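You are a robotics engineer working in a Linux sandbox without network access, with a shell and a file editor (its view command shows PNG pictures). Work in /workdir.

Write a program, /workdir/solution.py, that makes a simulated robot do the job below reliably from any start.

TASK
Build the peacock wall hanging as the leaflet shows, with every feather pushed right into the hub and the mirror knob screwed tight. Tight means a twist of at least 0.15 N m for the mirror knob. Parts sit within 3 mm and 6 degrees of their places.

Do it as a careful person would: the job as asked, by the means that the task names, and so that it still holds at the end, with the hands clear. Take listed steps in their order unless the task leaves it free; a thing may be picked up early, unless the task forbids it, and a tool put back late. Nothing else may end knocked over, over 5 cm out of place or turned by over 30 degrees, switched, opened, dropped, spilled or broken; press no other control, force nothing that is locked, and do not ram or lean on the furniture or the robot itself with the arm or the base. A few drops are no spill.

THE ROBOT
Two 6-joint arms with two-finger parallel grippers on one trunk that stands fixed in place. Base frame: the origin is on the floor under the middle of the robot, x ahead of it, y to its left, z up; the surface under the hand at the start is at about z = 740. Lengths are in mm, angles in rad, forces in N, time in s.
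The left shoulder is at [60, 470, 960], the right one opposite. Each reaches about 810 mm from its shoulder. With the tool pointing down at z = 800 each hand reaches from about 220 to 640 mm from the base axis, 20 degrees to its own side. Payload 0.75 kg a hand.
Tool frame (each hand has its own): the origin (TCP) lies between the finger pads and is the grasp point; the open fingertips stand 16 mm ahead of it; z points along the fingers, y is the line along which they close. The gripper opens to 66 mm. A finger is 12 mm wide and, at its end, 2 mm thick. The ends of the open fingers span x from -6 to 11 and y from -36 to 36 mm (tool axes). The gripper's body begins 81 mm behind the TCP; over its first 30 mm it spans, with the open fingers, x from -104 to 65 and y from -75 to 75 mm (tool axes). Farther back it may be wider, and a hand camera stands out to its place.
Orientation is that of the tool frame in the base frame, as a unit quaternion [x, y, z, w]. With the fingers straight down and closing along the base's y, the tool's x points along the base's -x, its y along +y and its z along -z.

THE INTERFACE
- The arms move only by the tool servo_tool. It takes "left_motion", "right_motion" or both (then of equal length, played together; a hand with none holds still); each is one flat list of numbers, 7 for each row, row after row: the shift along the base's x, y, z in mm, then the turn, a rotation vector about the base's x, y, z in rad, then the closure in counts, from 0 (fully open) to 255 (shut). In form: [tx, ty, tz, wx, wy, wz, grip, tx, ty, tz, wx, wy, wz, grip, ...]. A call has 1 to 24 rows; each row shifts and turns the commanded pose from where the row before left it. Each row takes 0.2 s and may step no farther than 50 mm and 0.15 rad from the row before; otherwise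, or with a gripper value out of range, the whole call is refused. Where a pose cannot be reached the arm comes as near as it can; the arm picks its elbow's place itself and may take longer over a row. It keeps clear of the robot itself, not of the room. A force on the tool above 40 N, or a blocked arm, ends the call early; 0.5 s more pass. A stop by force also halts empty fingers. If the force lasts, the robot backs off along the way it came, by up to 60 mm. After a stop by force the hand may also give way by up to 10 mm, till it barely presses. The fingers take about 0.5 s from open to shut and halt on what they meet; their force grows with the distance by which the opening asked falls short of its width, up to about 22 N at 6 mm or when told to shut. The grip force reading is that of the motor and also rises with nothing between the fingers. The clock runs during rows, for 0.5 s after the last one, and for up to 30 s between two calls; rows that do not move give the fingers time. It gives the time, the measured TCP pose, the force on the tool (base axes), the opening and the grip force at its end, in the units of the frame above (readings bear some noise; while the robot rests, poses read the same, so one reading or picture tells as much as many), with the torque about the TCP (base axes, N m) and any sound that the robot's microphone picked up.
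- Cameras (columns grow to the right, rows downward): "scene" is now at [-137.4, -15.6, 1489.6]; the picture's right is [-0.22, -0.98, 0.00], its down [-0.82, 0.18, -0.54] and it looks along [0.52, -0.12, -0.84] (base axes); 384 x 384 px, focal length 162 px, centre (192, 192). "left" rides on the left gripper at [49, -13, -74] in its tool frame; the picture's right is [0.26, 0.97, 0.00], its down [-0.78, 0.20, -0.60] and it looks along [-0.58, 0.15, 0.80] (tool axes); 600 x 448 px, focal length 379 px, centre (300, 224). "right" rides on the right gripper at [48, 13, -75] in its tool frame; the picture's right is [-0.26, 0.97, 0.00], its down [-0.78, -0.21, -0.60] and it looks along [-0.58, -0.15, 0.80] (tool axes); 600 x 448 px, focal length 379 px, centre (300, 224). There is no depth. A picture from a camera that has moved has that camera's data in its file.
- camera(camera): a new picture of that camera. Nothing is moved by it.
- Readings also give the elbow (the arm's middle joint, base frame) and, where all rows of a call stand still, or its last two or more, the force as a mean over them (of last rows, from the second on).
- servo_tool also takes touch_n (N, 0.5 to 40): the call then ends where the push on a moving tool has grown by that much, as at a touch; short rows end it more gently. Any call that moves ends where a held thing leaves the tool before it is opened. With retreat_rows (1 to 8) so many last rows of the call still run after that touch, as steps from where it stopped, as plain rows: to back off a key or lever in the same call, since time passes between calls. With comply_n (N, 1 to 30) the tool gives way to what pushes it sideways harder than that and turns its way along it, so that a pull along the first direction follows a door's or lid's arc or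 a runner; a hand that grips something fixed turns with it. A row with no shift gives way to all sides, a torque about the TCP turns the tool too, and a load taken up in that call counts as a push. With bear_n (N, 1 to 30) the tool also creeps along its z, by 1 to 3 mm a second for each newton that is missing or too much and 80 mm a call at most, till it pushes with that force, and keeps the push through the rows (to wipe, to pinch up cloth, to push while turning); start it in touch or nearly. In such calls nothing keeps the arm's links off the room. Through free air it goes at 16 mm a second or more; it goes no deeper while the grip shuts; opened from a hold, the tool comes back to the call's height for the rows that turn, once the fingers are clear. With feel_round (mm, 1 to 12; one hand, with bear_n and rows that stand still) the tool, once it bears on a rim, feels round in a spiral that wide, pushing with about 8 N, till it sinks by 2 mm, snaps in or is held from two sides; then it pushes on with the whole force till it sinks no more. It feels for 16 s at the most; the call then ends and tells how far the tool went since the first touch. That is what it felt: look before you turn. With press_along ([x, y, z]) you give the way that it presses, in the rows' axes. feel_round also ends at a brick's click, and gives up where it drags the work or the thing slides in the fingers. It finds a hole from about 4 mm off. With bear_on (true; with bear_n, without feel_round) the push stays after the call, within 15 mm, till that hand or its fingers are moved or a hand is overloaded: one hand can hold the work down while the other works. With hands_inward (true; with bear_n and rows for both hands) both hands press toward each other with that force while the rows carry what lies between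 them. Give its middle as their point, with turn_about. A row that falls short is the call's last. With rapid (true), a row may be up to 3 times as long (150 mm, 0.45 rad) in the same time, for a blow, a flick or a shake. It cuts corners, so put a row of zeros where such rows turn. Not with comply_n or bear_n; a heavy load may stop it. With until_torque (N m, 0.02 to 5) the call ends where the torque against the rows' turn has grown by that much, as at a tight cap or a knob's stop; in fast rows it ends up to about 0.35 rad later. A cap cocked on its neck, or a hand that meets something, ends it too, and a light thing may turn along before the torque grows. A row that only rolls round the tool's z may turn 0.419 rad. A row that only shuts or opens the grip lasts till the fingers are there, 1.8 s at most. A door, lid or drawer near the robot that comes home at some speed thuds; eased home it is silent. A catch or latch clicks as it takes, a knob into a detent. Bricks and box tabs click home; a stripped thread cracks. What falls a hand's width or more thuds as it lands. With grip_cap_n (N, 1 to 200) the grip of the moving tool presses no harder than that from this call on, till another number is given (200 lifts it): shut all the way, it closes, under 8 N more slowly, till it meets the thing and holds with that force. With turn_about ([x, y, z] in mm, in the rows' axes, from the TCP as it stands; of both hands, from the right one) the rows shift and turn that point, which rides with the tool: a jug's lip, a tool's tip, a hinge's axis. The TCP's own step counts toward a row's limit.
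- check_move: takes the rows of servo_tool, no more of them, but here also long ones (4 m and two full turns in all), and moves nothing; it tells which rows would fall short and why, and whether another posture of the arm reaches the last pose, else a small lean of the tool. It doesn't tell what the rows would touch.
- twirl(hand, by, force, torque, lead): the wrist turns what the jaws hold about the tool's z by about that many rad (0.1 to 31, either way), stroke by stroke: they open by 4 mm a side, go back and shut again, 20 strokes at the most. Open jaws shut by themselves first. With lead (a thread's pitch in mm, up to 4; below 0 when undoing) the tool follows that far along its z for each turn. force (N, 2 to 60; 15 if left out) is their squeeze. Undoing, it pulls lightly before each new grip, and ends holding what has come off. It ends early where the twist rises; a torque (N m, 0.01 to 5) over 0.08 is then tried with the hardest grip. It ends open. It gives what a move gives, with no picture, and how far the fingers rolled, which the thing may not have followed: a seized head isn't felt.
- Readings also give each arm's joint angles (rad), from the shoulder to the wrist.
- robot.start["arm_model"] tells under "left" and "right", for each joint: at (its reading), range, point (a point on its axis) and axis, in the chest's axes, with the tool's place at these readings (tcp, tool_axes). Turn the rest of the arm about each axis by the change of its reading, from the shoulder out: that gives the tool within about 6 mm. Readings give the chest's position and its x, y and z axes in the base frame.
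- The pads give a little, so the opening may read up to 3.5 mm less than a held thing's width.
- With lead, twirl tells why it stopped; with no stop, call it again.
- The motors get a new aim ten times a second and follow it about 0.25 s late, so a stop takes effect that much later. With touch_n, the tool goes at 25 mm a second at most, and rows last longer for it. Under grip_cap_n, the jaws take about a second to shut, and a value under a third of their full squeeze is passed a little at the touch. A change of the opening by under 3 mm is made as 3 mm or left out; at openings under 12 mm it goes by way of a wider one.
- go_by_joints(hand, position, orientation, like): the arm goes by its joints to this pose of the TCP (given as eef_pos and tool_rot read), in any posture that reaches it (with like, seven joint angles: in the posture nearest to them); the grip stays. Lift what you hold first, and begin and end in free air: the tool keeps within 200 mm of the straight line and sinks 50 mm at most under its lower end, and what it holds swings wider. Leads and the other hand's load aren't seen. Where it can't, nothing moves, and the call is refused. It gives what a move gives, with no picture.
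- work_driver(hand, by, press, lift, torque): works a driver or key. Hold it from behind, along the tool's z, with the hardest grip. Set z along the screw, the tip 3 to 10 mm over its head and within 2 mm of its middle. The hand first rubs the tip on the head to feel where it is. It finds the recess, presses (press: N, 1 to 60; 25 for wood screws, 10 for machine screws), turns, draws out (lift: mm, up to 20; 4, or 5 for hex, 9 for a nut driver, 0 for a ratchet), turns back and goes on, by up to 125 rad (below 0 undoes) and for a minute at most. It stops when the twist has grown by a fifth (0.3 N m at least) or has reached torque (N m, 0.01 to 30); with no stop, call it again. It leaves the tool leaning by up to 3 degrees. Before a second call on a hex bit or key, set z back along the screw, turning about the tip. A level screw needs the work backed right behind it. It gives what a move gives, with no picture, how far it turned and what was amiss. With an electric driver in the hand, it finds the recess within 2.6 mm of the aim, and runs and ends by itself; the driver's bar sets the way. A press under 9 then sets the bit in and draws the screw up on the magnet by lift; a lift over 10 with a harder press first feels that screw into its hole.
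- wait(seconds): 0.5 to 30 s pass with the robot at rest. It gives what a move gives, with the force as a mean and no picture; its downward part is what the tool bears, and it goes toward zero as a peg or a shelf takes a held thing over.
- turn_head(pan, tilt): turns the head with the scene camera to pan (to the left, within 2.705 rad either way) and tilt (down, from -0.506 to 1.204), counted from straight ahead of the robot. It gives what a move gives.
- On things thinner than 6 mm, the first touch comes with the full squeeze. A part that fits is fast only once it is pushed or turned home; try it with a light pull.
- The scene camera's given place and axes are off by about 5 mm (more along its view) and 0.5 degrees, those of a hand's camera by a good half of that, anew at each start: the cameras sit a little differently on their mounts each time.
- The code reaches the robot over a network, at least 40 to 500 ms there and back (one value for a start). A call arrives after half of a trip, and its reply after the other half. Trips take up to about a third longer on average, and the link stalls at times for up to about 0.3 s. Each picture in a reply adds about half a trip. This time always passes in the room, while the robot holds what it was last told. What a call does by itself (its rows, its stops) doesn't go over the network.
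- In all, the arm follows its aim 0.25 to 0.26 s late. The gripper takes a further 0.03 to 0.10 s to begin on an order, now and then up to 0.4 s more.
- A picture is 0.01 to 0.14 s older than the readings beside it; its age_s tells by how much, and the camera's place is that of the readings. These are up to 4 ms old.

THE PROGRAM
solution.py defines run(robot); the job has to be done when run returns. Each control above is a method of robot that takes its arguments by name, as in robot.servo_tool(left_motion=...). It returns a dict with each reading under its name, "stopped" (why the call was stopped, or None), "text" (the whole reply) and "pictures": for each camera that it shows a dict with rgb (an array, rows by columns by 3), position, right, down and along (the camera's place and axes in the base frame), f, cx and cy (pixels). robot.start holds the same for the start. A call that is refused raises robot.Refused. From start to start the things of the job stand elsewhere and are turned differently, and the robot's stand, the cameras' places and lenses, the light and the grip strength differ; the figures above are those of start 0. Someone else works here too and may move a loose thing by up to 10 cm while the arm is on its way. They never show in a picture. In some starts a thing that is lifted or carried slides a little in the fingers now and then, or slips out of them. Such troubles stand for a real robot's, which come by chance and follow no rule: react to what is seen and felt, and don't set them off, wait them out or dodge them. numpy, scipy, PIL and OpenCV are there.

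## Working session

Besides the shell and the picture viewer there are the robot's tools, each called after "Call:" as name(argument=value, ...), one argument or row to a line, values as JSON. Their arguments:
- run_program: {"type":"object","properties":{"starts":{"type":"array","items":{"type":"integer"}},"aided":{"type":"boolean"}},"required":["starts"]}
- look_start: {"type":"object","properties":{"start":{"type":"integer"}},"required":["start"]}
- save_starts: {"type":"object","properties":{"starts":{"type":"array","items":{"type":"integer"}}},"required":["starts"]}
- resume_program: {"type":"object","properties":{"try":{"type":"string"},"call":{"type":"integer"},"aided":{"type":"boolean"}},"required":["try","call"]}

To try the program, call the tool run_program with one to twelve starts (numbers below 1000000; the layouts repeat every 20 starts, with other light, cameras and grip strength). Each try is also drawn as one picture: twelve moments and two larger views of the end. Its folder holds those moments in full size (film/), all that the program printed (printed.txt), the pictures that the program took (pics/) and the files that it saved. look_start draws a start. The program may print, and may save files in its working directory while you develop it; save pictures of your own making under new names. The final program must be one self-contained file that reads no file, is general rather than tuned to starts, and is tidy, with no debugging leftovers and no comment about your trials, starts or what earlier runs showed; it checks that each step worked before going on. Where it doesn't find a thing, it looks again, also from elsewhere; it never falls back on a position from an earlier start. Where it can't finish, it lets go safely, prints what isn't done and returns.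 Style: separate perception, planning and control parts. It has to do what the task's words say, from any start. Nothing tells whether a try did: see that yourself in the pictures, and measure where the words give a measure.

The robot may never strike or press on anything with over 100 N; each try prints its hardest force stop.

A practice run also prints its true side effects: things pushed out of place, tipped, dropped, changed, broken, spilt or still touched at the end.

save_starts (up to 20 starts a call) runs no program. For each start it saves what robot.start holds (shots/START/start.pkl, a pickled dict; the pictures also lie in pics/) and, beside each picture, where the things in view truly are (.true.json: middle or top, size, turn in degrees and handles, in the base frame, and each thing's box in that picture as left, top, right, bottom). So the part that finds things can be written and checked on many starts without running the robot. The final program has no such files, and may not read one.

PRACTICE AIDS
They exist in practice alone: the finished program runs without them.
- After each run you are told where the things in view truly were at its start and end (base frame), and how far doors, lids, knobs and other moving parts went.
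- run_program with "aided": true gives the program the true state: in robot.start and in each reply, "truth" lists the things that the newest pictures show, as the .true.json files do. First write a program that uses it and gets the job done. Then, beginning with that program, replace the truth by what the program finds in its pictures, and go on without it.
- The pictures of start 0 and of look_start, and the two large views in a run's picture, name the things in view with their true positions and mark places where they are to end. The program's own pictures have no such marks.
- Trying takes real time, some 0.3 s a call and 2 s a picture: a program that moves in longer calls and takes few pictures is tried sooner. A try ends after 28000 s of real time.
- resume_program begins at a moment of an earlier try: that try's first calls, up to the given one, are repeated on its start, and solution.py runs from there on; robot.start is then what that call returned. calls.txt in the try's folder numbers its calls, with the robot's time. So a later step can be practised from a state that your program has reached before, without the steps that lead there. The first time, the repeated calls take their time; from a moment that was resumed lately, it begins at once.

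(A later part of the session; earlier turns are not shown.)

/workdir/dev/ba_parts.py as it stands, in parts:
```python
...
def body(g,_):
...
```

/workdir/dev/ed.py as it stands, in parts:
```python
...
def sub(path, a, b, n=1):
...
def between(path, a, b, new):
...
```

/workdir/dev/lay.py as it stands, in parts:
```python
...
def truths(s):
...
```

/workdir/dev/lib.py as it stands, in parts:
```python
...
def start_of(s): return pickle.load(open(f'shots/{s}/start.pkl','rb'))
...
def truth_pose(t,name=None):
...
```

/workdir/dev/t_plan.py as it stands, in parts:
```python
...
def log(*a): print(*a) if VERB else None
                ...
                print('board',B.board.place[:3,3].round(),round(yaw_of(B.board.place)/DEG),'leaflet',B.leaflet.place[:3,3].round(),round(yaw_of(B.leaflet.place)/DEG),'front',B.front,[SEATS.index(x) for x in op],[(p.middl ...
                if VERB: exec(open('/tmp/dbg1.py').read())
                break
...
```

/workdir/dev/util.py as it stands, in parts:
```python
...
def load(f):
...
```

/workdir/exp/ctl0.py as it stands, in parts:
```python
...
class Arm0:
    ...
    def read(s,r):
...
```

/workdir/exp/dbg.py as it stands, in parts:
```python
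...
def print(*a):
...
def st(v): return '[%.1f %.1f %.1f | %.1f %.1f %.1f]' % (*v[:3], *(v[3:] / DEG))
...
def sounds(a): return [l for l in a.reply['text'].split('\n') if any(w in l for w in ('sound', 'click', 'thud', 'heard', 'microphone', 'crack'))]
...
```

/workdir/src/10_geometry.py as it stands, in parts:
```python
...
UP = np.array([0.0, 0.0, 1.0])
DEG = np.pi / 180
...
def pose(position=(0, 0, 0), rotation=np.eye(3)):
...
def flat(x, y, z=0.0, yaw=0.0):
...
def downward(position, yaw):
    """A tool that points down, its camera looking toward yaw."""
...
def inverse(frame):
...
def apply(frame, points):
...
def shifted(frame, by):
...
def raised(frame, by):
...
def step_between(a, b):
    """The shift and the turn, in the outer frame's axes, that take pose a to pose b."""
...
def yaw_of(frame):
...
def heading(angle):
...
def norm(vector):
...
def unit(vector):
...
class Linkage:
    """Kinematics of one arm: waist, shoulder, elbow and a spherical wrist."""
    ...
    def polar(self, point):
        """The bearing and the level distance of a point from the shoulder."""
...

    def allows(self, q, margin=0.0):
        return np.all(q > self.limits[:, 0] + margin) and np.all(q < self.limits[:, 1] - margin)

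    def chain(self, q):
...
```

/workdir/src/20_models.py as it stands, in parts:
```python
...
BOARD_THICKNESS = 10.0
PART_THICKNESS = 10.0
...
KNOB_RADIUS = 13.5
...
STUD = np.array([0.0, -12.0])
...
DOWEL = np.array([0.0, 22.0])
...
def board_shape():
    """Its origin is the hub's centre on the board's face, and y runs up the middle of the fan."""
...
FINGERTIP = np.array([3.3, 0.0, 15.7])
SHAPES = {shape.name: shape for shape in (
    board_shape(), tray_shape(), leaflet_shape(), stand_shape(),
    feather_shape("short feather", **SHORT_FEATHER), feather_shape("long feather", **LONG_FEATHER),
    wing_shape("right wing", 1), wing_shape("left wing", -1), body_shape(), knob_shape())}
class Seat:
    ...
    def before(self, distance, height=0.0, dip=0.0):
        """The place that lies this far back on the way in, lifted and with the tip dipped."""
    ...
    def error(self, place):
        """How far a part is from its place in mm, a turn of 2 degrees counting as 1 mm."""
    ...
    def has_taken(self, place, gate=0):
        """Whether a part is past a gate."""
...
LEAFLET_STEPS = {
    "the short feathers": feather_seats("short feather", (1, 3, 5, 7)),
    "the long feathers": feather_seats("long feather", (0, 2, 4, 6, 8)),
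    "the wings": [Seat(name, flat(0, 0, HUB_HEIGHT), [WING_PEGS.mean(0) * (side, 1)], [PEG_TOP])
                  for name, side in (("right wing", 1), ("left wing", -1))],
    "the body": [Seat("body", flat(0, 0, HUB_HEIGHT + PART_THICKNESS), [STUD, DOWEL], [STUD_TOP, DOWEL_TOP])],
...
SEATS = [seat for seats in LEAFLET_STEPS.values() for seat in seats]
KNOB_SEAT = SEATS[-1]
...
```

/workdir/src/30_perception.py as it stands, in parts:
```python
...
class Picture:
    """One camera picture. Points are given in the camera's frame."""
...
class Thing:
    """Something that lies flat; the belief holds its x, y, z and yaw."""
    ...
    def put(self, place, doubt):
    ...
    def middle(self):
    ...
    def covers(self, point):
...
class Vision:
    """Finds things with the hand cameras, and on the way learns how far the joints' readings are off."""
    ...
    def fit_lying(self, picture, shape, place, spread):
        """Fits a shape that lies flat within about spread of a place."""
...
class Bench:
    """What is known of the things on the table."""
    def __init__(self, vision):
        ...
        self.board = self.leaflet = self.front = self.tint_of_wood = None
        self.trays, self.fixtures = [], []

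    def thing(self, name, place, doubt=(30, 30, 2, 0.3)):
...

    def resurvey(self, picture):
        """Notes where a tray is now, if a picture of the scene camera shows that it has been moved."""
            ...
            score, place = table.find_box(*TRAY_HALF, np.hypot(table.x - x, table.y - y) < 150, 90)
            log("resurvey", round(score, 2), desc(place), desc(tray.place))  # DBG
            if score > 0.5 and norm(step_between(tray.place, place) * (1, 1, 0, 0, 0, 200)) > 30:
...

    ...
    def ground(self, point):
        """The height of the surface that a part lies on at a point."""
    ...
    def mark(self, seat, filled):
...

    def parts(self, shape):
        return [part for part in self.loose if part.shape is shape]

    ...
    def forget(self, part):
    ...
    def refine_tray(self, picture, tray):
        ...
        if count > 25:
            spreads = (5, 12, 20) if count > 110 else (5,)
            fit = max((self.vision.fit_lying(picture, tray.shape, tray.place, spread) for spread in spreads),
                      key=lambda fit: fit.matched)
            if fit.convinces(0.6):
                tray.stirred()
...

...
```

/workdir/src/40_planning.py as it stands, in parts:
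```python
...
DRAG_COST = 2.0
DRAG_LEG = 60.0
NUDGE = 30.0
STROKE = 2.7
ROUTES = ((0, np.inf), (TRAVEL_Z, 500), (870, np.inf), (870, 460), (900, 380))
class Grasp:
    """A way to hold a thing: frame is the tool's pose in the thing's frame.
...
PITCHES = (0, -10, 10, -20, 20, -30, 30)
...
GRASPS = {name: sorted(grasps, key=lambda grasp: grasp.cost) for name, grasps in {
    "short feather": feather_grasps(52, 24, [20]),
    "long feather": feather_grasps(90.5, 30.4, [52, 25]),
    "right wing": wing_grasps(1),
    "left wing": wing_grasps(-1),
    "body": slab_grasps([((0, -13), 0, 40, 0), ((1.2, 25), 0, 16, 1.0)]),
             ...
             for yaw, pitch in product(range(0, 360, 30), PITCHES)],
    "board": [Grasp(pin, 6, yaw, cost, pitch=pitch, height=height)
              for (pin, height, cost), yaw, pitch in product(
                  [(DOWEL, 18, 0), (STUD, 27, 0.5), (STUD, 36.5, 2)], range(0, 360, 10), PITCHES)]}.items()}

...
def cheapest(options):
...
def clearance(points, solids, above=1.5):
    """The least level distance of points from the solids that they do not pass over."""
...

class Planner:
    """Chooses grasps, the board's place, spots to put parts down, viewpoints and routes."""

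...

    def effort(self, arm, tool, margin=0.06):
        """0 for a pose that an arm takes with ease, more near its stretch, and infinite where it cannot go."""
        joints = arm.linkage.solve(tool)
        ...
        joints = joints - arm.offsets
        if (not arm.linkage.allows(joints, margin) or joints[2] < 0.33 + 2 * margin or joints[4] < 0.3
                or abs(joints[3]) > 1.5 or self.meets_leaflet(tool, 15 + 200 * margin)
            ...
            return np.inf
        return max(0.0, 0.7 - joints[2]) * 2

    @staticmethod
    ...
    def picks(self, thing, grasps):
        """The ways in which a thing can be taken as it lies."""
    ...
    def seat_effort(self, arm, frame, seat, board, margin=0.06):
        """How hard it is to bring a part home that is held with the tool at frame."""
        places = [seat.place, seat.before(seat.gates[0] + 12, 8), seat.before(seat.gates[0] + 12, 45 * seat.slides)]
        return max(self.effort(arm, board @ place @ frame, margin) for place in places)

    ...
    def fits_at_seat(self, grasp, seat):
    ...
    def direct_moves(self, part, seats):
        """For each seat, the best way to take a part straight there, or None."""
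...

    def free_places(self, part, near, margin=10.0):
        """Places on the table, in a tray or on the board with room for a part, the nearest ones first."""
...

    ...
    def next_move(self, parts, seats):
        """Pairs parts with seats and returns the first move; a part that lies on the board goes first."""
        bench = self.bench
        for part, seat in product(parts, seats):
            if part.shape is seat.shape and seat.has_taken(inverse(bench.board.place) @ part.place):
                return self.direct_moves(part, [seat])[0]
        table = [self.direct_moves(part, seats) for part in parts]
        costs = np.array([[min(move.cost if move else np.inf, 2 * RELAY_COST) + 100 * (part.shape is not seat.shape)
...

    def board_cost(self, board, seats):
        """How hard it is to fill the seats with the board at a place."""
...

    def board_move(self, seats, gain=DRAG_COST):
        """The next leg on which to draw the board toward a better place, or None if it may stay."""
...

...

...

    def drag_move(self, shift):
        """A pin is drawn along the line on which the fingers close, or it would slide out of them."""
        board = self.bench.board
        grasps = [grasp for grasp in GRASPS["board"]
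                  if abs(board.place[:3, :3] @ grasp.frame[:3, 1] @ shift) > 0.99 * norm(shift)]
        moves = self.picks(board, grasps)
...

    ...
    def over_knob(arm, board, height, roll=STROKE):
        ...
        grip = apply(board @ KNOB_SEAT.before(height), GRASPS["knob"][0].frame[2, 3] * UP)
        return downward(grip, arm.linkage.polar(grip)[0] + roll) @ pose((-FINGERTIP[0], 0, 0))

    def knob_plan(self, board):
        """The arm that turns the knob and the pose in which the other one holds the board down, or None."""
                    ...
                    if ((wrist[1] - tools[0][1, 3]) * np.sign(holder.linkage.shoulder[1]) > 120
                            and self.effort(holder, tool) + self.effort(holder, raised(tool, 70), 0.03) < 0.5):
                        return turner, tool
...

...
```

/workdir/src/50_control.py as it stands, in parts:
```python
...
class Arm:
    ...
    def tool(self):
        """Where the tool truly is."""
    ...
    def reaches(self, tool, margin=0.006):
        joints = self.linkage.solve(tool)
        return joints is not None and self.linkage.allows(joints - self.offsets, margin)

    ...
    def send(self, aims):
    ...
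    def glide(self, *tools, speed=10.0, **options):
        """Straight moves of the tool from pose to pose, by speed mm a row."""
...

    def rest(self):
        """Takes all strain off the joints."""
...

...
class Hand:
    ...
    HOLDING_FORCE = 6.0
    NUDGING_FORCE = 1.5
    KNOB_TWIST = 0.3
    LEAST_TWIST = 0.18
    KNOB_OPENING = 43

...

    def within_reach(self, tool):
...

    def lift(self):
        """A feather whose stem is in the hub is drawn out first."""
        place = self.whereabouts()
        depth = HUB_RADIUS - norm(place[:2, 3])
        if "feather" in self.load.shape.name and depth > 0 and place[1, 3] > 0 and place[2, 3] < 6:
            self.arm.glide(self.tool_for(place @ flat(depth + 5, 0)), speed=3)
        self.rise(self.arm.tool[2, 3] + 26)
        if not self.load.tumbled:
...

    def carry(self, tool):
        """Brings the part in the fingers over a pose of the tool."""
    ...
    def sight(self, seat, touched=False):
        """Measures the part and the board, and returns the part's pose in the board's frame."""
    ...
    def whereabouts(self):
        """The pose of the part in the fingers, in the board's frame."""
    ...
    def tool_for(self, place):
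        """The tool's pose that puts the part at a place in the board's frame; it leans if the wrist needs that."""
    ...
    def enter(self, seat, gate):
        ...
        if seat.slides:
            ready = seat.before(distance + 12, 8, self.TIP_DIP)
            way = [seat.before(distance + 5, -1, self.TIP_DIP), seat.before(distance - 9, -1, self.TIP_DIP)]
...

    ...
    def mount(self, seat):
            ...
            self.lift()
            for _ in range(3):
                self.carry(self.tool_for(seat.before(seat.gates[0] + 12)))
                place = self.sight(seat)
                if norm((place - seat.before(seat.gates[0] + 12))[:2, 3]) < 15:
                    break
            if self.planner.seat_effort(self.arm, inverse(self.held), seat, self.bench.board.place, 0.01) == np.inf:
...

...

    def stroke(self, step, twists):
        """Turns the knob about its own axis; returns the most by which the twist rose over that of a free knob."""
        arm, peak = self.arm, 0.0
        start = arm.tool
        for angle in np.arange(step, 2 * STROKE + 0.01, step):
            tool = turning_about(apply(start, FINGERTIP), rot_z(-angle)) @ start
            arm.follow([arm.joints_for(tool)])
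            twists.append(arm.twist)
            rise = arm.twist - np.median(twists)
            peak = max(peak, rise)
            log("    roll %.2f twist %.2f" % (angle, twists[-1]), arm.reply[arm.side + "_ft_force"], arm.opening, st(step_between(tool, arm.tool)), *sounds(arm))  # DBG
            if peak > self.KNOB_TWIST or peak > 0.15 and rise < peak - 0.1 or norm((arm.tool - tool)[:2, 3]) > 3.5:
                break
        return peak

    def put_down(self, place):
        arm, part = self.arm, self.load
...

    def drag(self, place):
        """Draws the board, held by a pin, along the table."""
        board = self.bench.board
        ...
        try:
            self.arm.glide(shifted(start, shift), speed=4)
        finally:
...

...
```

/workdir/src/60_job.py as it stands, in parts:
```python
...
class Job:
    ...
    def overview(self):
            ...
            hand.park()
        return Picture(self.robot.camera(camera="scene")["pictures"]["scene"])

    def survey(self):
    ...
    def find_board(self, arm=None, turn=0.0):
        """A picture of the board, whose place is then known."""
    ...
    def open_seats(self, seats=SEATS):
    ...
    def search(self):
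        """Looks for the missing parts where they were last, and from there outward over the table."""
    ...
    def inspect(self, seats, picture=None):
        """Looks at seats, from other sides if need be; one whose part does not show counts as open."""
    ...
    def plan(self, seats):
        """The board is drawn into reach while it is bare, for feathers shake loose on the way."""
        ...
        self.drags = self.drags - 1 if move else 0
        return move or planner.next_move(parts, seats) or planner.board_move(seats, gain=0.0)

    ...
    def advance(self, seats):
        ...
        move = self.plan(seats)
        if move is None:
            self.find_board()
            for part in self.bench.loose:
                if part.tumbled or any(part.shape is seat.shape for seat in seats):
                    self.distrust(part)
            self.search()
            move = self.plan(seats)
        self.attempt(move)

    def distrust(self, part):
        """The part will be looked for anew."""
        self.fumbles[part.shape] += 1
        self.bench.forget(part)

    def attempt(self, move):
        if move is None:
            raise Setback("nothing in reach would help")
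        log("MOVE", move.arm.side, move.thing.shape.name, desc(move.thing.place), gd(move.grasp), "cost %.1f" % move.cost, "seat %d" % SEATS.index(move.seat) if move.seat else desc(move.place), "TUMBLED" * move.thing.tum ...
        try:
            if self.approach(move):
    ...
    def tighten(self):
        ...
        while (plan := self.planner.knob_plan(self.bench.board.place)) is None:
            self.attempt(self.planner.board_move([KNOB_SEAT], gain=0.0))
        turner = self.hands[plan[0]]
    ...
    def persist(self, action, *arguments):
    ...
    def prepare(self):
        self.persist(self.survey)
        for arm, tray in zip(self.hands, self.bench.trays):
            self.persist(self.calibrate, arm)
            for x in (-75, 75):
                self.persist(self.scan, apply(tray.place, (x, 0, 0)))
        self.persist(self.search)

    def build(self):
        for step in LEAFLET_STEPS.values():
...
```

View /workdir/v/m.png

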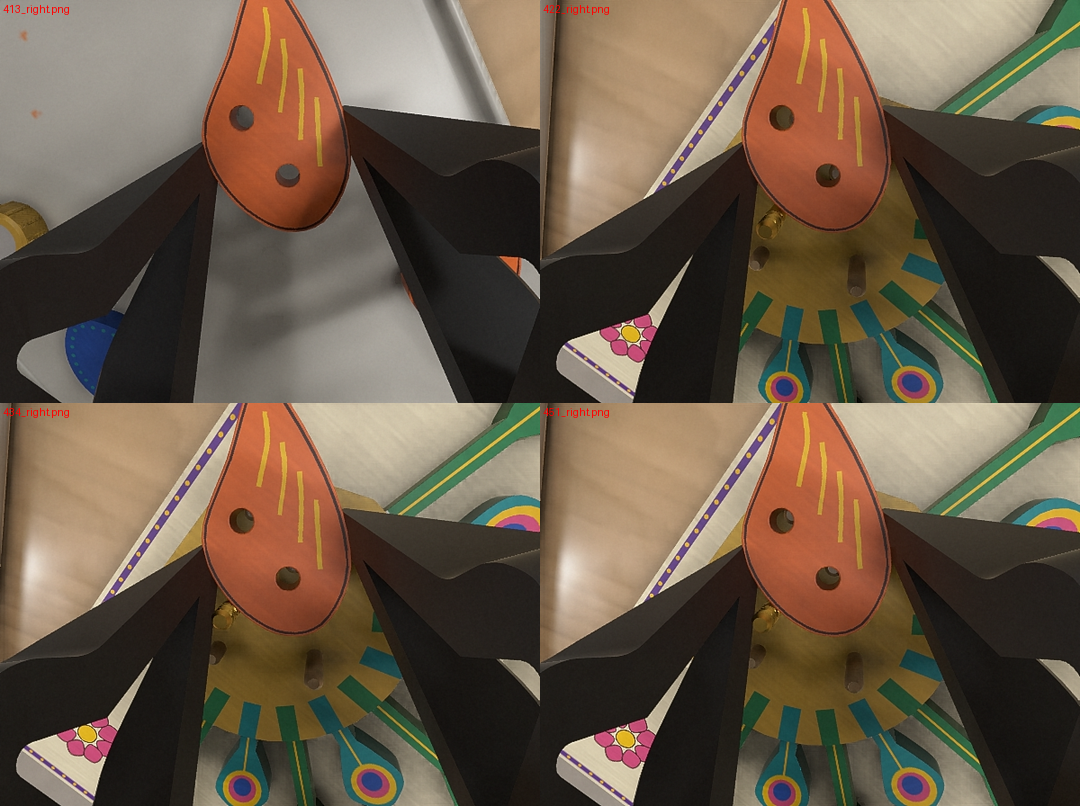

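```bash
cd /workdir && cp -r src /tmp/src_036 && cat dev/ed.py && cat > /tmp/e1.py <<'EOF'
exec(open('dev/ed.py').read())
sub(G,'''    def allows(self, q, margin=0.0):
        return np.all(q > self.limits[:, 0] + margin) and np.all(q < self.limits[:, 1] - margin)
''','''    def slack(self, q):
        """The least angle between a joint and one of its limits."""
        return min((q - self.limits[:, 0]).min(), (self.limits[:, 1] - q).min())
''')
sub(C,"self.linkage.allows(joints - self.offsets, margin)","self.linkage.slack(joints - self.offsets) > margin")
sub(L,'''        """0 for a pose that an arm takes with ease, more near its stretch, and infinite where it cannot go."""''',
      '''        """0 for a pose that an arm takes with ease, more near its limits, and infinite where it cannot go."""''')
sub(L,'''        if (not arm.linkage.allows(joints, margin) or joints[2]''','''        slack = arm.linkage.slack(joints)
        if (slack <= margin / 2 or joints[2]''')
sub(L,"        return max(0.0, 0.7 - joints[2]) * 2\n","        return max(0.0, 0.7 - joints[2]) * 2 + max(0.0, 2.5 - slack / 0.04) ** 3\n")
sub(L,"and self.effort(holder, tool) + self.effort(holder, raised(tool, 70), 0.03) < 0.5):",
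      "and tool[0, 3] > self.bench.front - 20 and self.effort(holder, tool) < 0.5\n                            and self.effort(holder, raised(tool, 70), 0.03) < np.inf):")
# stand-off
sub(L,'''class Planner:
''','''def way_out(board_shape, place, room):
    """How far a feather on the board has to be drawn back for its stem to have room from the hub and the body."""
    cover = [(prism, at) for prism, at in board_shape.solids if at[2, 3] + prism.top > PART_THICKNESS + 2]
    return next((by for by in range(70) if clearance(apply(place, np.array([[by, 0, 0]])), cover) >= room), 0)


@cache
def stand_off(board_shape, seat):
    """The distance from home at which a part is lined up with its seat."""
    return way_out(board_shape, seat.place, 11.5) if seat.slides else seat.gates[0] + 12


class Planner:
''')
sub(L,'''        places = [seat.place, seat.before(seat.gates[0] + 12, 8), seat.before(seat.gates[0] + 12, 45 * seat.slides)]
''','''        distance = stand_off(self.bench.board.shape, seat)
        places = [seat.place, seat.before(distance, 8), seat.before(distance, 45 * seat.slides)]
''')
sub(L,'''    def free_places(self''','''    def refit_move(self, part, seat):
        """The best way to press home a part that is in its seat; as that guides it, any grasp will do."""
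        moves = [move for move in self.picks(part, GRASPS[part.shape.name]) if self.fits_at_seat(move.grasp, seat)]
        for move in moves:
            move.seat, home = seat, self.bench.board.place @ seat.before(-1) @ move.grasp.frame
            move.cost += self.effort(move.arm, home) + 3 * (not move.grasp.final)
        return cheapest(move for move in moves if move.cost < np.inf)

    def free_places(self''')
sub(L,'''        for part, seat in product(parts, seats):
            if part.shape is seat.shape and seat.has_taken(inverse(bench.board.place) @ part.place):
                return self.direct_moves(part, [seat])[0]
''','''        for part in parts:
            if (seat := bench.seat_of(part)) in seats:
                return self.refit_move(part, seat)
''')
between(L,"    def board_move(self","    def drag_move(self",'''    def board_move(self, seats):
        """The next leg on which to draw the board toward a better place, or None if it may stay."""
        bench, board = self.bench, self.bench.board
        others = [*bench.trays, *bench.fixtures, *(part for part in bench.loose if not board.covers(part.middle))]
        solids = [solid for thing in others for solid in thing.solids(thing.place)]
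        rim = apply(raised(board.place, -BOARD_THICKNESS), board.shape.rim)
        room, overhang = clearance(rim, solids), bench.front - rim[:, 0].min()

        def is_free(shift):
            return (shift[0] >= min(overhang - MAX_OVERHANG, 0) and clearance(rim + shift, solids) > 12
                    and all(clearance(rim + shift * share, solids) > min(room - 1, 8) for share in (0.25, 0.5, 0.75)))

        def cost_of(shift):
            return (self.board_cost(shifted(board.place, shift), seats) + norm(shift) / 200
                    + max(0.0, overhang - shift[0] - MAX_OVERHANG / 2) / 10)

        limit = cost_of(np.zeros(3)) - DRAG_COST
        shifts = [np.array(shift) for shift in product(np.arange(-280, 121, 20), np.arange(-240, 241, 20), [0.0])]
        costs = [(cost_of(shift), shift) for shift in shifts if limit > 0 and norm(shift) > 15 and is_free(shift)]
        log("  board cost", limit + DRAG_COST, sorted(((round(c, 1), s[:2].tolist()) for c, s in costs))[:2])  # DBG
        for cost, shift in sorted(costs, key=lambda option: option[0])[:20]:
            move = cost < limit and self.drag_move(shift / np.ceil(norm(shift) / DRAG_LEG))
            if move:
                return move
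        return None

''')
sub(L,'''        """A pin is drawn along the line on which the fingers close, or it would slide out of them."""
        board = self.bench.board
        grasps = [grasp for grasp in GRASPS["board"]
                  if abs(''','''        """A pin or the knob is drawn along the line on which the fingers close, or it would slide out of them."""
        board = self.bench.board
        grasps = [grasp for grasp in GRASPS["board"] if (grasp.width > KNOB_RADIUS) == (KNOB_SEAT in self.bench.filled)
                  and abs(''')
sub(L,'''    "board": [Grasp(pin, 6, yaw, cost, pitch=pitch, height=height)
              for (pin, height, cost), yaw, pitch in product(
                  [(DOWEL, 18, 0), (STUD, 27, 0.5), (STUD, 36.5, 2)], range(0, 360, 10), PITCHES)]}.items()}''',
'''    "board": [Grasp(pin, width, yaw, cost, pitch=pitch, height=height)
              for (pin, width, height, cost), yaw, pitch in product(
                  [(DOWEL, 6, 18, 0), (STUD, 6, 27, 0.5), (STUD, 6, 36.5, 2), (STUD, 27, 39, 0)],
                  range(0, 360, 10), PITCHES)]}.items()}''')
sub(L,"DRAG_LEG = 60.0\n","DRAG_LEG = 60.0\nMAX_OVERHANG = 80.0\n")
sub(L,'''        return downward(grip, arm.linkage.polar(grip)[0] + roll) @ pose((-FINGERTIP[0], 0, 0))''',
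      '''        return downward(grip, arm.linkage.polar(grip)[0] + roll)''')
# perception
sub(P,'''    def parts(self, shape):''','''    def seat_of(self, part):
        """The seat in which a loose part sticks, or None."""
        place = inverse(self.board.place) @ part.place
        return next((seat for seat in SEATS if seat.shape is part.shape and seat.has_taken(place)), None)

    def parts(self, shape):''')
sub(P,'''        self.trays, self.fixtures = [], []
''','''        self.trays, self.fixtures, self.scene_error = [], [], np.zeros(3)
''')
sub(P,'''    def resurvey(self, picture):''','''    def realign(self, error):
        """Takes out an error of the scene camera, as it has shown in the board's place."""
        if norm(error) < 55:
            self.scene_error, self.front = error, self.front - error[0]
            for thing in (*self.trays, self.leaflet):
                thing.put(shifted(thing.place, -error), (30, 30, 2, 0.3))

    def resurvey(self, picture):''')
sub(P,'''            log("resurvey",''','''            place = shifted(place, -self.scene_error)
            log("resurvey",''')
sub(P,'''            spreads = (5, 12, 20) if count > 110 else (5,)
            fit = max((self.vision.fit_lying(picture, tray.shape, tray.place, spread) for spread in spreads),
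                      key=lambda fit: fit.matched)
''','''            guesses = [(0, 0, 5), (0, 0, 12), *product((0, -20, 20), (0, -20, 20), [20])][:11 if count > 110 else 1]
            fit = max((self.vision.fit_lying(picture, tray.shape, shifted(tray.place, (x, y, 0)), spread)
                       for x, y, spread in guesses), key=lambda fit: fit.matched)
''')
# control
sub(C,'''    def rest(self):''','''    def roll(self, by):
        """Turns the tool about its own axis, while all other joints keep still."""
        self.send([self.aim + np.r_[np.zeros(5), self.linkage.sense * by]] * 2)

    def rest(self):''')
between(C,"    def lift(self):","        self.rise(self.arm.tool[2, 3] + 26)",'''    def lift(self):
        """A feather whose stem is in the hub or under the body is drawn out first."""
        place = self.whereabouts()
        if "feather" in self.load.shape.name and place[2, 3] < 6 and place[:2, 0] @ place[:2, 3] > 0:
            if by := way_out(self.bench.board.shape, place, 5):
                self.arm.glide(self.tool_for(place @ flat(by, 0)), speed=3)
''')
sub(C,"ready = seat.before(distance + 12, 8, self.TIP_DIP)","ready = seat.before(stand_off(self.bench.board.shape, seat), 8, self.TIP_DIP)")
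sub(C,'''            for _ in range(3):
                self.carry(self.tool_for(seat.before(seat.gates[0] + 12)))
                place = self.sight(seat)
                if norm((place - seat.before(seat.gates[0] + 12))[:2, 3]) < 15:
''','''            lined_up = seat.before(stand_off(self.bench.board.shape, seat))
            for _ in range(3):
                self.carry(self.tool_for(lined_up))
                place = self.sight(seat)
                if norm((place - lined_up)[:2, 3]) < 15:
''')
between(C,"    def stroke(self","    def put_down(self",'''    def stroke(self, step, twists):
        """Turns the knob; returns the most by which the twist rose over that of a free knob."""
        arm, peak, start = self.arm, 0.0, self.arm.tool
        arm.rest()
        for _ in range(round(2 * STROKE / step)):
            arm.roll(step)
            twists.append(arm.twist)
            rise = arm.twist - np.median(twists)
            peak = max(peak, rise)
            log("    roll %.2f twist %.2f" % ((_ + 1) * step, twists[-1]), arm.reply[arm.side + "_ft_force"], arm.opening, st(step_between(start, arm.tool)), *sounds(arm))  # DBG
            if peak > self.KNOB_TWIST or peak > 0.15 and rise < peak - 0.1 or norm((arm.tool - start)[:2, 3]) > 5:
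                break
        return peak

''')
sub(C,'''        """Draws the board, held by a pin, along the table."""''','''        """Draws the board along the table; the arm gives under the pull, so it aims a little farther."""''')
sub(C,"self.arm.glide(shifted(start, shift), speed=4)","self.arm.glide(self.within_reach(shifted(start, shift + unit(shift) * self.DRAG_LAG)), speed=4)")
sub(C,"    NUDGING_FORCE = 1.5\n","    NUDGING_FORCE = 1.5\n    DRAG_LAG = 7.0\n")
# job
sub(J,"planner.board_move(seats, gain=0.0)","planner.board_move(seats)")
sub(J,"self.planner.board_move([KNOB_SEAT], gain=0.0)","self.planner.board_move([KNOB_SEAT])")
between(J,"        if move is None:\n            self.find_board()","    def distrust(",'''        if move is None:
            self.look_again(seats)
            seats = self.open_seats(seats)
            move = self.plan(seats)
        if seats:
            self.attempt(move)

    def look_again(self, seats):
        """With no move in sight, doubts where the board and the parts for the seats are."""
        self.find_board()
        for part in self.bench.loose:
            if seat := self.bench.seat_of(part):
                self.bench.forget(part)
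                self.inspect([seat])
            elif part.tumbled or any(part.shape is seat.shape for seat in seats):
                self.distrust(part)
        self.search()

''')
sub(J,'''        self.persist(self.survey)
''','''        self.persist(self.survey)
        surveyed = self.bench.board.middle
        for arm in self.hands:
            self.persist(self.calibrate, arm)
        self.bench.realign((surveyed - self.bench.board.middle) * (1, 1, 0))
        for tray, x in product(self.bench.trays[::-1], (-75, 75)):
            self.persist(self.scan, apply(tray.place, (x, 0, 0)))
''')
sub(J,'''        for arm, tray in zip(self.hands, self.bench.trays):
            self.persist(self.calibrate, arm)
            for x in (-75, 75):
                self.persist(self.scan, apply(tray.place, (x, 0, 0)))
''','')
EOF
python3 /tmp/e1.py && ./build.sh && grep -n "allows" src/*.py dev/t_plan.py dev/lib.py exp/*.py | head; cat build.sh resume.sh; cat dev/lay.py | head -30
```

```text
import re
G,M,P,L,C,J = ['src/%s.py' % n for n in ('10_geometry','20_models','30_perception','40_planning','50_control','60_job')]
def sub(path, a, b, n=1):
    s = open(path).read()
    assert s.count(a) >= 1, (path, a)
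    if n == 1: assert s.count(a) == 1, (path, a, s.count(a))
    open(path, 'w').write(s.replace(a, b))
def between(path, a, b, new):
    s = open(path).read(); i = s.index(a); j = s.index(b, i + 1) if b else len(s)
    open(path, 'w').write(s[:i] + new + s[j:])
#!/bin/bash
cd /workdir
if [ "$1" = final ]; then cat src/*.py | grep -v '# DBG$' > solution.py; else cat src/*.py exp/am.py $1 exp/dbg.py > solution.py; fi
python3 -m py_compile solution.py && rm -rf __pycache__
#!/bin/bash
# resume.sh RUN CALL [exp file]
cd /workdir
echo "STATE = '$(cat runs/$1/state_$2.bin)'" > /tmp/state.py
./build.sh "/tmp/state.py $3"
exec(open('dev/lib.py').read())
def truths(s):
    out={}
    for f in sorted(glob.glob(f'shots/{s}/pics/*.true.json')):
        d=json.load(open(f)); d=d if isinstance(d,list) else d.get('things',d)
        for t in d: out[(t['name'],tuple(np.round(t['centre'])))]=t
    return list(out.values())
if __name__=='__main__':
    print(truths(0)[0]); ims=[]
    for s in range(20):
        im=np.full((230,340,3),255,np.uint8); k=.27
        P=lambda p:(int(170-p[1]*k),int(245-p[0]*k))
        for sy in(470,-470):
            cv2.circle(im,P((60,sy)),int(590*k),(150,200,255),1,cv2.LINE_AA)
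        for t in truths(s):
            n,T=truth_pose(t)
            if n:
                cv2.polylines(im,[np.array([P(p) for p in apply(T,np.c_[SHAPES[n].outline,0*SHAPES[n].outline[:,0]])])],True,(0,0,0),1,cv2.LINE_AA)
                if n=='board': cv2.circle(im,P(T[:3,3]),int(52*k),(200,150,0),1)
            else:
                sz=np.array(t['size'][:2])/2; c=np.array([[1,1],[1,-1],[-1,-1],[-1,1]])*sz@rot_z(t['yaw']*DEG)[:2,:2].T+t['centre'][:2]
                cv2.polylines(im,[np.array([P(p) for p in c])],True,(255,0,0),1,cv2.LINE_AA)
        cv2.putText(im,str(s),(4,16),0,.55,(0,0,255),2); ims.append(im)
    save(tile(ims,4))
```

```bash
cd /workdir && python3 - <<'EOF'
exec(open('dev/ed.py').read())
sub(P,'''        """Takes out an error of the scene camera, as it has shown in the board's place."""
        if norm(error) < 55:''','''        """Takes out the scene camera's error, as it shows in the board's place unless that has been moved."""
        if norm(error[:2] / (55, 25)) < 1:''')
EOF
./build.sh; cat > dev/t_plan2.py <<'EOF'
exec(open('dev/lay.py').read().split("if __name__")[0])
_put=Thing.put; Thing.put=lambda s,p,d=(1,1,1,.01): _put(s,p,d)
VERB=len(sys.argv)>2
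def log(*a): print(*a) if VERB else None
class FakeArm:
    def __init__(s,S,side,R): s.side=side; s.linkage=Linkage(S,side); s.offsets=R.normal(size=6)*(.012,.01,.01,.03,.025,.035); s.joints=np.zeros(6)
for seed in eval(sys.argv[1]):
    s=seed%20; R=np.random.default_rng(seed)
    S=start_of(s); arms=[FakeArm(S,h,R) for h in('left','right')]; V=Vision(None,arms); B=Bench(V); t0=time.time()
    assert B.survey(Picture(S['pictures']['scene'])); wings=['right wing','left wing']; sv=B.board.middle
    for t in truths(s):
        if 'board' in t['name']: B.board.put(truth_pose(t)[1])
    B.realign((sv-B.board.middle)*(1,1,0))
    for t in truths(s):
        if 'tray' in t['name']: B.trays[0 if 'long' in t['name'] else 1].put(flat(*t['centre'][:2],740,t['yaw']*DEG+np.pi/2)); continue
        n,T=truth_pose(t,wings.pop() if 'wing' in t['name'] else None)
        if n!='board': B.loose.append(B.thing(n,T))
    if not B.parts(SHAPES['knob']): B.loose.append(B.thing('knob',shifted(B.parts(SHAPES['body'])[0].place,(-100,0,0))))
    P=Planner(B,arms); out=[]; drags=8
    def jolt(sh,yaw,by=np.zeros(3)):
        old=B.board.place; B.board.put(shifted(old@flat(*R.normal(size=2)*sh,0,R.normal()*yaw*DEG),by))
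        for p in B.loose:
            if p.place[2,3]>748: p.put(B.board.place@inverse(old)@p.place)
    def displace(p):
        for _ in range(50):
            T=shifted(p.place,heading(R.uniform(0,6.3))*R.uniform(40,100))@flat(0,0,0,R.normal()*0.5); rim=apply(T,p.shape.rim); lv=B.ground(rim[0])
            hi=[(a,f) for a,f in B.solids([p]) if f[2,3]+a.top>lv+3]
            if rim[:,0].min()>B.front-20 and abs(rim[:,1]).max()<620 and all(B.ground(q)==lv for q in rim) and lv<749 and clearance(rim-UP*50,hi)>4:
                p.put(flat(*T[:2,3],lv,yaw_of(T))); return
    for p in R.choice(B.loose,2): displace(p)
    steps=list(LEAFLET_STEPS.values())+['knob','refit','refit']
    for seats in steps:
        if seats=='knob':
            for it in range(6):
                if P.knob_plan(B.board.place): out.append('K'); jolt(8,4); break
                m=P.board_move([KNOB_SEAT])
                if m is None: out.append('STUCK-knob'); break
                out.append('D'); jolt(2,1.5,(m.place-m.thing.place)[:3,3])
            continue
        if seats=='refit':
            seats=[SEATS[R.integers(9)]]; B.mark(seats[0],False); by=R.choice([3,8,22]); out.append('F%d+%d'%(SEATS.index(seats[0]),by))
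            B.loose.append(B.thing(seats[0].shape.name,B.board.place@seats[0].before(by)))
        for it in range(25):
            op=[x for x in seats if x not in B.filled]
            if not op: break
            parts=[p for p in B.loose if any(p.shape is x.shape for x in op)]
            m=P.board_move(SEATS) if drags and not B.filled else None
            drags=drags-1 if m else 0
            m=m or P.next_move(parts,op) or P.board_move(op)
            if m is None or it==24:
                out.append('STUCK' if m is None else 'LOOP')
                print('  board',B.board.place[:3,3].round(),round(yaw_of(B.board.place)/DEG),'leaflet',B.leaflet.place[:3,3].round(),'front',round(B.front),[SEATS.index(x) for x in op],[(p.middle.round(),round(yaw_of(p.place)/DEG),len(P.picks(p,GRASPS[p.shape.name]))) for p in parts],P.board_cost(B.board.place,op))
                if VERB and os.path.exists('/tmp/dbg1.py'): exec(open('/tmp/dbg1.py').read())
                for x in op: B.mark(x,True)
                for p in parts: B.loose.remove(p)
                break
            if m.thing is B.board: out.append('D%s%s'%(m.arm.side[0],(m.place-m.thing.place)[:2,3].round().astype(int).tolist())); jolt(3,1.5,(m.place-m.thing.place)[:3,3])
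            elif m.seat:
                out.append('%s%.0f'%(m.arm.side[0],m.cost)); B.loose.remove(m.thing); B.mark(m.seat,True)
                jolt(1,0.5,-(B.board.place@m.seat.place)[:3,0]*R.uniform(0,4)*m.seat.slides)
            elif m.nudges: out.append('N%s'%(m.arm.side[0])); m.thing.put(m.place)
            else: out.append('R%s'%(m.arm.side[0])); m.thing.put(m.place@flat(*R.normal(size=2)*2,0,R.normal()*0.03))
        out.append('|')
    print(seed,' '.join(out).replace(', ',','),'oh%.0f'%(B.front-apply(B.board.place,B.board.shape.rim)[:,0].min()),'%.0fs'%(time.time()-t0),flush=True)
EOF
(timeout 560 python3 dev/t_plan2.py "[1,6,7,8,9,10,12,13,16,21]" > /tmp/pa.txt 2>&1 & timeout 560 python3 dev/t_plan2.py "[0,2,3,4,5,11,14,15,17,18,19,36,29]" > /tmp/pb.txt 2>&1; wait); cat /tmp/pa.txt /tmp/pb.txt
```

```text
1 Dr[-40,-20] r0 r0 r0 r1 | l1 Rl r0 Rl r0 Rl r0 Rl r3 | r0 r1 | r0 | r0 | K F3+22 r0 | F5+3 r0 | oh-22 12s
6 Dl[-47,-27] Dl[-40,-30] Dl[-40,-20] r0 r0 r0 Rr l0 | l0 l0 l1 l2 Rl l3 | r4 Dl[20,-20] r3 | r1 | r2 | K F5+8 l0 | F8+22 l1 | oh49 23s
7 Dl[-40,-20] Dl[-40,-20] Dr[-40,-20] r0 r0 r0 r1 | l0 Rl r0 Rl r0 Rl r0 Rl r3 | r0 Rr l0 | r0 | r0 | K F0+22 r1 | F8+22 r3 | oh19 36s
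8 Dl[-30,10] Dl[-20,20] r0 r0 Rr l0 Dl[-10,-30] Dl[0,-40] r0 | l1 l3 l3 l5 Rl r1 | r1 r2 | r1 | r0 | K F6+8 r0 | F6+22 r0 | oh27 17s
9 Dr[-40,-20] Dr[0,60] r0 r0 r0 r3 | l0 l0 l3 Rl r0 Rl l5 | r2 Rr l0 | r1 | r1 | K F8+22 l3 | F5+22 l0 | oh-14 20s
10 Dl[-30,-20] Dr[-20,-20] r0 r0 r0 Rr l0 | l0 l0 Rl r0 Rl r2 Rl r4 | r0 r1 | r0 | r0 | K F1+3 r1 | F2+8 r1 | oh28 28s
12 Dl[-40,-13] Dr[-50,20] Dr[-40,-40] r0 r0 r1 Rr r0 | l1 Rl r0 Rl r0 Rl r0 Dr[0,40] Rl l3 | r0 r0 | r0 | r0 | K F0+3 l1 | F1+8 r1 | oh68 27s
13 Dr[-20,20] Dr[0,60] r0 r0 r1 r4 | l3 l3 l3 Rl r0 Rl r0 | r0 r0 | r1 | r0 | K F3+22 l1 | F0+8 l0 | oh-3 22s
16 Dl[-40,-25] Dl[-40,-27] Dl[-40,-20] Dl[-40,-20] Dl[0,-20] r0 r0 r0 r0 | l1 l3 l3 l3 Rl r0 | r0 Rr r0 | r1 | r0 | K F4+22 l1 | F2+8 r1 | oh52 31s
21 Dr[-30,20] Dr[-20,-40] r0 r0 r0 r1 | l1 Rl r0 Rl r0 Rl r0 Rl r3 | r0 r0 | r0 | r0 | K F5+22 r0 | F2+22 r1 | oh-9 13s
0 Dr[-40,40] r0 r0 r1 r1 | l0 l0 l0 Rl r1 Rl r6 | r0 r0 | r0 | r0 | K F1+3 l1 | F6+22 l0 | oh-12 16s
2 Dl[-20,-30] Dl[-20,-40] r0 r2 Rr r1 Rr l0 | l0 l0 l3 Rl r1 Dl[0,40] l0 | r0 r0 | r0 | r0 | K F2+3 l1 | F7+3 l0 | oh-1 21s
3 Dr[-40,-20] Dr[-40,-20] Dr[-40,0] r0 r0 r1 r1 | l0 l0 l0 Rl r3 Dr[0,40] l0 | r0 r0 | r0 | r0 | K F6+3 l0 | F4+3 r0 | oh58 24s
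4 Dr[-40,20] r0 r1 r1 Rr l1 | l0 l0 l1 Rl r0 Dr[0,40] l4 | r0 r0 | r0 | r0 | K F3+8 l0 | F7+8 l0 | oh38 18s
5 Dl[-40,-20] Dl[-30,-20] Dl[-20,20] r0 Rr l0 Rr l0 Rr l0 | l0 l0 l0 l1 l3 | r0 r0 | r0 | r0 | K F6+8 l0 | F2+8 l1 | oh42 18s
11 Dl[-53,0] Dl[-50,10] Dl[-40,20] r0 r1 Rr l0 Rr l0 | l0 l0 l0 l1 l1 | r0 r0 | r0 | r0 | K F4+3 r0 | F8+3 l0 | oh49 15s
14 Dr[-10,30] Dr[0,40] r0 r0 Rr l0 Rr l0 | l0 l0 l0 l0 Dl[-40,0] l0 | r0 r0 | r0 | r0 | K F0+8 l0 | F1+8 l1 | oh14 13s
15 Dl[-40,-7] Dl[-50,-10] Dl[-40,0] r0 r0 Rr l0 Rr l0 | l0 l0 l0 l1 Rl r0 | r0 r0 | r0 | r0 | K F4+22 r0 | F0+8 r0 | oh61 15s
17 Dl[-50,-10] Dl[-40,-20] r0 r0 Rr l0 Rr l0 | l0 l0 l0 l1 Rl r0 | r1 r0 | r0 | r0 | K F0+3 r0 | F5+8 r0 | oh56 15s
  board [285.  58. 750.] -94 leaflet [727.  37. 740.] front 267 [5] [(array([786., 349., 750.]), -86, 0)] 1.1390371551121659
18 Dl[-47,7] Dl[-50,20] Dl[-30,10] Dl[0,20] r0 r0 Rr l0 Rr l0 | l0 l0 l0 l1 STUCK | r0 r0 | r0 | r0 | K F1+8 l1 | F5+3 r0 | oh45 15s
19 Dr[-40,7] Dr[-40,10] Dr[-40,0] r0 r1 r2 r4 | l0 l0 l0 Rl r3 Dr[10,30] Rl l0 | r0 r0 | r0 | r0 | K F6+3 l0 | F2+22 l1 | oh25 20s
36 Dl[-47,-27] Dl[-33,-27] Dl[-30,-20] Dl[-40,-40] Dl[0,20] r0 r0 r0 Rr l1 | l0 l3 l3 l3 Rl r0 | r2 Dl[20,-20] Rr r1 | r0 | r0 | K F1+3 r1 | F4+3 l0 | oh30 42s
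29 Dr[-40,-20] r0 r0 r0 r0 | l1 l1 Rl r2 Rl r2 Dl[-10,40] l3 | r1 r1 | r0 | r0 | K F0+3 l1 | F2+3 r1 | oh-8 27s
```

```bash
cd /workdir && python3 - <<'EOF'
import glob,pickle,numpy as np
for f in sorted(glob.glob('runs/0[23]*/truth.pkl')):
    try: T,S=pickle.load(open(f,'rb'))
    except Exception: continue
    best={}
    for n in sorted(T):
        for t in T[n] or []:
            if 'tray' in t['name'] or 'leaf' in t['name'] or 'centre' not in t: continue
            c=t['centre']
            if c[2]>757: continue
            r=min(np.hypot(c[0]-60,c[1]-y) for y in(470,-470))
            if r>best.get('r',0): best=dict(r=r,name=t['name'],c=c,n=n,yaw=t['yaw'])
    if best.get('r',0)>585: print(f[5:-10],round(best['r']),best['name'],best['c'],best['yaw'],best['n'])
EOF
```

```text
023_start3 599 long feather [463.0, 27.0, 755.0] 13.0 9
024_start3 608 long feather [453.0, 6.0, 755.0] -3.0 12
025_start3 610 long feather [454.0, 4.0, 755.0] -4.0 20
027_start0 614 long feather [645.0, 282.0, 745.0] -51.0 1
027_start1 624 long feather [640.0, 240.0, 753.0] 112.0 83
027_start12 688 long feather [736.0, 340.0, 745.0] -136.0 1
027_start15 630 long feather [687.0, 409.0, 745.0] -85.0 1
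027_start16 644 long feather [704.0, 461.0, 745.0] -130.0 1
027_start18 641 long feather [698.0, 411.0, 745.0] -101.0 1
027_start2 595 short feather [441.0, -13.0, 756.0] 16.0 37
027_start6 648 long feather [707.0, 431.0, 745.0] 45.0 1
027_start7 679 long feather [719.0, 305.0, 745.0] -126.0 1
028_start14 631 long feather [484.0, -3.0, 755.0] 61.0 213
028_start17 613 long feather [492.0, 35.0, 749.0] -116.0 101
028_start3 595 long feather [439.0, 11.0, 755.0] 128.0 150
028_start5 602 peacock wing [462.0, -22.0, 753.0] 176.0 148
030_start1 587 long feather [460.0, -40.0, 755.0] -8.0 110
030_start12 688 long feather [736.0, 340.0, 745.0] -136.0 1
030_start3 604 long feather [444.0, 4.0, 755.0] 48.0 174
030_start4 598 short feather [436.0, 5.0, 755.0] 49.0 62
030_start7 679 long feather [719.0, 305.0, 745.0] -126.0 1
030_start8 589 long feather [451.0, 30.0, 757.0] -31.0 100
031_start1 604 short feather [605.0, -209.0, 745.0] -144.0 23
031_start13 629 peacock body [583.0, -120.0, 745.0] -162.0 95
031_start3 626 short feather [571.0, -108.0, 749.0] -20.0 333
033_start0 614 long feather [645.0, 282.0, 745.0] -51.0 1
033_start15 630 long feather [687.0, 409.0, 745.0] -85.0 1
033_start17 603 long feather [443.0, 4.0, 745.0] -89.0 130
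033_start19 706 long feather [742.0, 288.0, 745.0] 136.0 1
033_start4 600 long feather [497.0, -59.0, 755.0] 90.0 116
033_start7 679 long feather [719.0, 305.0, 745.0] -126.0 1
033_start8 646 peacock wing [524.0, -20.0, 745.0] -149.0 137
034_start19 600 long feather [443.0, 8.0, 755.0] 46.0 52
035_start19 602 long feather [444.0, 7.0, 755.0] 46.0 45
036_start21 591 short feather [419.0, -1.0, 755.0] -29.0 111
036_start23 604 long feather [440.0, 0.0, 755.0] 50.0 163
036_start26 648 long feather [707.0, 431.0, 745.0] 45.0 1
036_start29 624 long feather [472.0, -2.0, 755.0] 89.0 96
036_start30 649 peacock wing [534.0, -27.0, 745.0] -150.0 139
036_start32 688 long feather [736.0, 340.0, 745.0] -136.0 1
036_start33 587 long feather [457.0, -38.0, 755.0] 3.0 162
036_start34 605 long feather [444.0, 2.0, 755.0] 29.0 180
036_start36 644 long feather [704.0, 461.0, 745.0] -130.0 1
036_start38 663 long feather [708.0, 329.0, 745.0] -102.0 99
036_start39 706 long feather [742.0, 288.0, 745.0] 136.0 1
```

```bash
cd /workdir && ls runs/036_start29/state_* | tr '\n' ' '; ls runs/036_start21/state_* | tr '\n' ' '; sed -n '/^def run/,$p' exp/dbg.py | head -60
```

```text
runs/036_start29/state_107.bin runs/036_start29/state_130.bin runs/036_start29/state_135.bin runs/036_start29/state_164.bin runs/036_start29/state_188.bin runs/036_start29/state_222.bin runs/036_start29/state_239.bin runs/036_start29/state_264.bin runs/036_start29/state_283.bin runs/036_start29/state_310.bin runs/036_start29/state_324.bin runs/036_start29/state_355.bin runs/036_start29/state_365.bin runs/036_start29/state_401.bin runs/036_start29/state_437.bin runs/036_start29/state_45.bin runs/036_start29/state_472.bin runs/036_start29/state_554.bin runs/036_start29/state_58.bin runs/036_start29/state_791.bin runs/036_start29/state_808.bin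 runs/036_start29/state_83.bin runs/036_start29/state_834.bin runs/036_start29/state_850.bin runs/036_start29/state_875.bin runs/036_start29/state_891.bin runs/036_start29/state_910.bin runs/036_start29/state_932.bin runs/036_start29/state_948.bin runs/036_start29/state_973.bin runs/036_start21/state_100.bin runs/036_start21/state_1005.bin runs/036_start21/state_1010.bin runs/036_start21/state_1031.bin runs/036_start21/state_1086.bin runs/036_start21/state_1106.bin runs/036_start21/state_1163.bin runs/036_start21/state_1186.bin runs/036_start21/state_1229.bin runs/036_start21/state_1234.bin runs/036_start21/state_125.bin runs/036_start21/state_1253.bin runs/036_start21/state_1296.bin runs/036_start21/state_1301.bin runs/036_start21/state_1321.bin runs/036_start21/state_1369.bin runs/036_start21/state_1374.bin runs/036_start21/state_1393.bin runs/036_start21/state_1444.bin runs/036_start21/state_1464.bin runs/036_start21/state_148.bin runs/036_start21/state_1509.bin runs/036_start21/state_173.bin runs/036_start21/state_199.bin runs/036_start21/state_224.bin runs/036_start21/state_240.bin runs/036_start21/state_264.bin runs/036_start21/state_281.bin runs/036_start21/state_29.bin runs/036_start21/state_306.bin runs/036_start21/state_323.bin runs/036_start21/state_33.bin runs/036_start21/state_348.bin runs/036_start21/state_35.bin runs/036_start21/state_361.bin runs/036_start21/state_375.bin runs/036_start21/state_392.bin runs/036_start21/state_418.bin runs/036_start21/state_440.bin runs/036_start21/state_460.bin runs/036_start21/state_48.bin runs/036_start21/state_488.bin runs/036_start21/state_515.bin runs/036_start21/state_554.bin runs/036_start21/state_580.bin runs/036_start21/state_597.bin runs/036_start21/state_61.bin runs/036_start21/state_615.bin runs/036_start21/state_633.bin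 runs/036_start21/state_649.bin runs/036_start21/state_667.bin runs/036_start21/state_702.bin runs/036_start21/state_725.bin runs/036_start21/state_74.bin runs/036_start21/state_774.bin runs/036_start21/state_796.bin runs/036_start21/state_856.bin runs/036_start21/state_869.bin runs/036_start21/state_87.bin runs/036_start21/state_889.bin runs/036_start21/state_941.bin runs/036_start21/state_963.bin def run(robot):
    robot.start.setdefault('arm_model', AM)
    t0, c0 = _time.time(), _time.process_time()
    try:
        if "STATE" in globals():
            job = _JOB[0] = _load(STATE, _Spy(robot))
            try: globals().get("resumed", Job.build)(job)
            except Setback as e: print("Giving up:", e)
            if "resumed" not in globals(): job.withdraw(); job.report()
        else:
            _run(_Spy(robot))
    except KeyboardInterrupt: log("PRINT too many calls")
    except Exception:
        import traceback; log("PRINT CRASH", "\n".join(l for l in traceback.format_exc().split("\n") if "^^" not in l)[-330:])
    open("log.txt", "w").write("\n".join(_LOG) + "\n")
    pickle.dump((_TRUTH, _SHOTS), open("truth.pkl", "wb")); pickle.dump(_FOUND, open("found.pkl", "wb"))
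    from collections import Counter
    _print("\n".join(l.replace("PRINT ", "").replace("Setback: ", "")[:75] if "CRASH" not in l else l for l in _LOG if "PRINT" in l)[-700:])
    _print(dict(Counter(l.split("RETRY ")[1] for l in _LOG if "RETRY" in l)), "moves", sum("MOVE" in l for l in _LOG), _CALLS, "real %.0f cpu %.0f" % (_time.time() - t0, _time.process_time() - c0))
```

```bash
cd /workdir && cat > /tmp/x.py <<'EOF'
Bench.scene_error = np.zeros(3)
MAX_CALLS = 700
EOF
./resume.sh 036_start29 472 /tmp/x.py; grep -n "MAX_CALLS" exp/dbg.py
```

```text
20:            if _CALLS[0] > globals().get("MAX_CALLS", 1800): raise KeyboardInterrupt
```

Call:
resume_program(
  try="036_start29",
  call=472,
  aided=true,
)

```text
start 29: the program ran to its end; ended at 1157 s after 229 calls; force stops 0; side effects: pc board is still touched; pc knob is still touched; picture: runs/037_start29/film.png
truly, at the start (base frame, mm): peacock board middle [397.0, -26.0, 766.0], turned 168.0 degrees; long feather middle [276.0, 405.0, 750.0], turned -98.0 degrees; short feather middle [291.0, -228.0, 750.0], turned 169.0 degrees; long feather middle [334.0, 398.0, 750.0], turned -98.0 degrees; short feather middle [282.0, -275.0, 750.0], turned 0.0 degrees; long feather middle [391.0, 390.0, 750.0], turned -98.0 degrees; short feather middle [282.0, -331.0, 750.0], turned 0.0 degrees; long feather middle [449.0, 382.0, 750.0], turned -98.0 degrees; short feather middle [283.0, -387.0, 750.0], turned 0.0 degrees; long feather middle [634.0, 363.0, 745.0], turned -101.0 degrees; peacock wing middle [407.0, -301.0, 750.0], turned 90.0 degrees; peacock wing middle [473.0, -227.0, 750.0], turned 83.0 degrees; peacock body middle [459.0, -369.0, 750.0], turned -90.0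 degrees; mirror knob middle [357.0, -368.0, 752.0], turned -90.0 degrees; peacock piece tray middle [382.0, -302.0, 746.0], turned -90.0 degrees; long feather tray middle [391.0, 390.0, 746.0], turned -98.0 degrees
truly, at the end (base frame, mm): peacock board middle [308.0, 17.0, 768.0], turned -172.0 degrees; long feather middle [365.0, 5.0, 756.0], turned -42.0 degrees; long feather middle [221.0, 34.0, 757.0], turned -161.0 degrees; short feather middle [289.0, -2.0, 756.0], turned -102.0 degrees; long feather middle [387.0, 58.0, 756.0], turned -2.0 degrees; short feather middle [332.0, 5.0, 756.0], turned -61.0 degrees; long feather middle [257.0, -11.0, 756.0], turned -122.0 degrees; short feather middle [252.0, 21.0, 757.0], turned -139.0 degrees; long feather middle [315.0, -23.0, 756.0], turned -81.0 degrees; peacock wing middle [330.0, 82.0, 772.0], turned -172.0 degrees; peacock wing middle [269.0, 74.0, 772.0], turned -172.0 degrees; peacock body middle [303.0, 47.0, 781.0], turned -172.0 degrees; mirror knob middle [300.0, 73.0, 795.0], turned 45.0 degrees; peacock piece tray middle [382.0, -302.0, 746.0], turned -90.0 degrees; peacock leaflet middle [682.0, 36.0, 873.0], turned -90.0 degrees; long feather tray middle [391.0, 390.0, 746.0], turned -98.0 degrees
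 701/029 too many calls
{} moves 1 [701, 29] real 969 cpu 21
```

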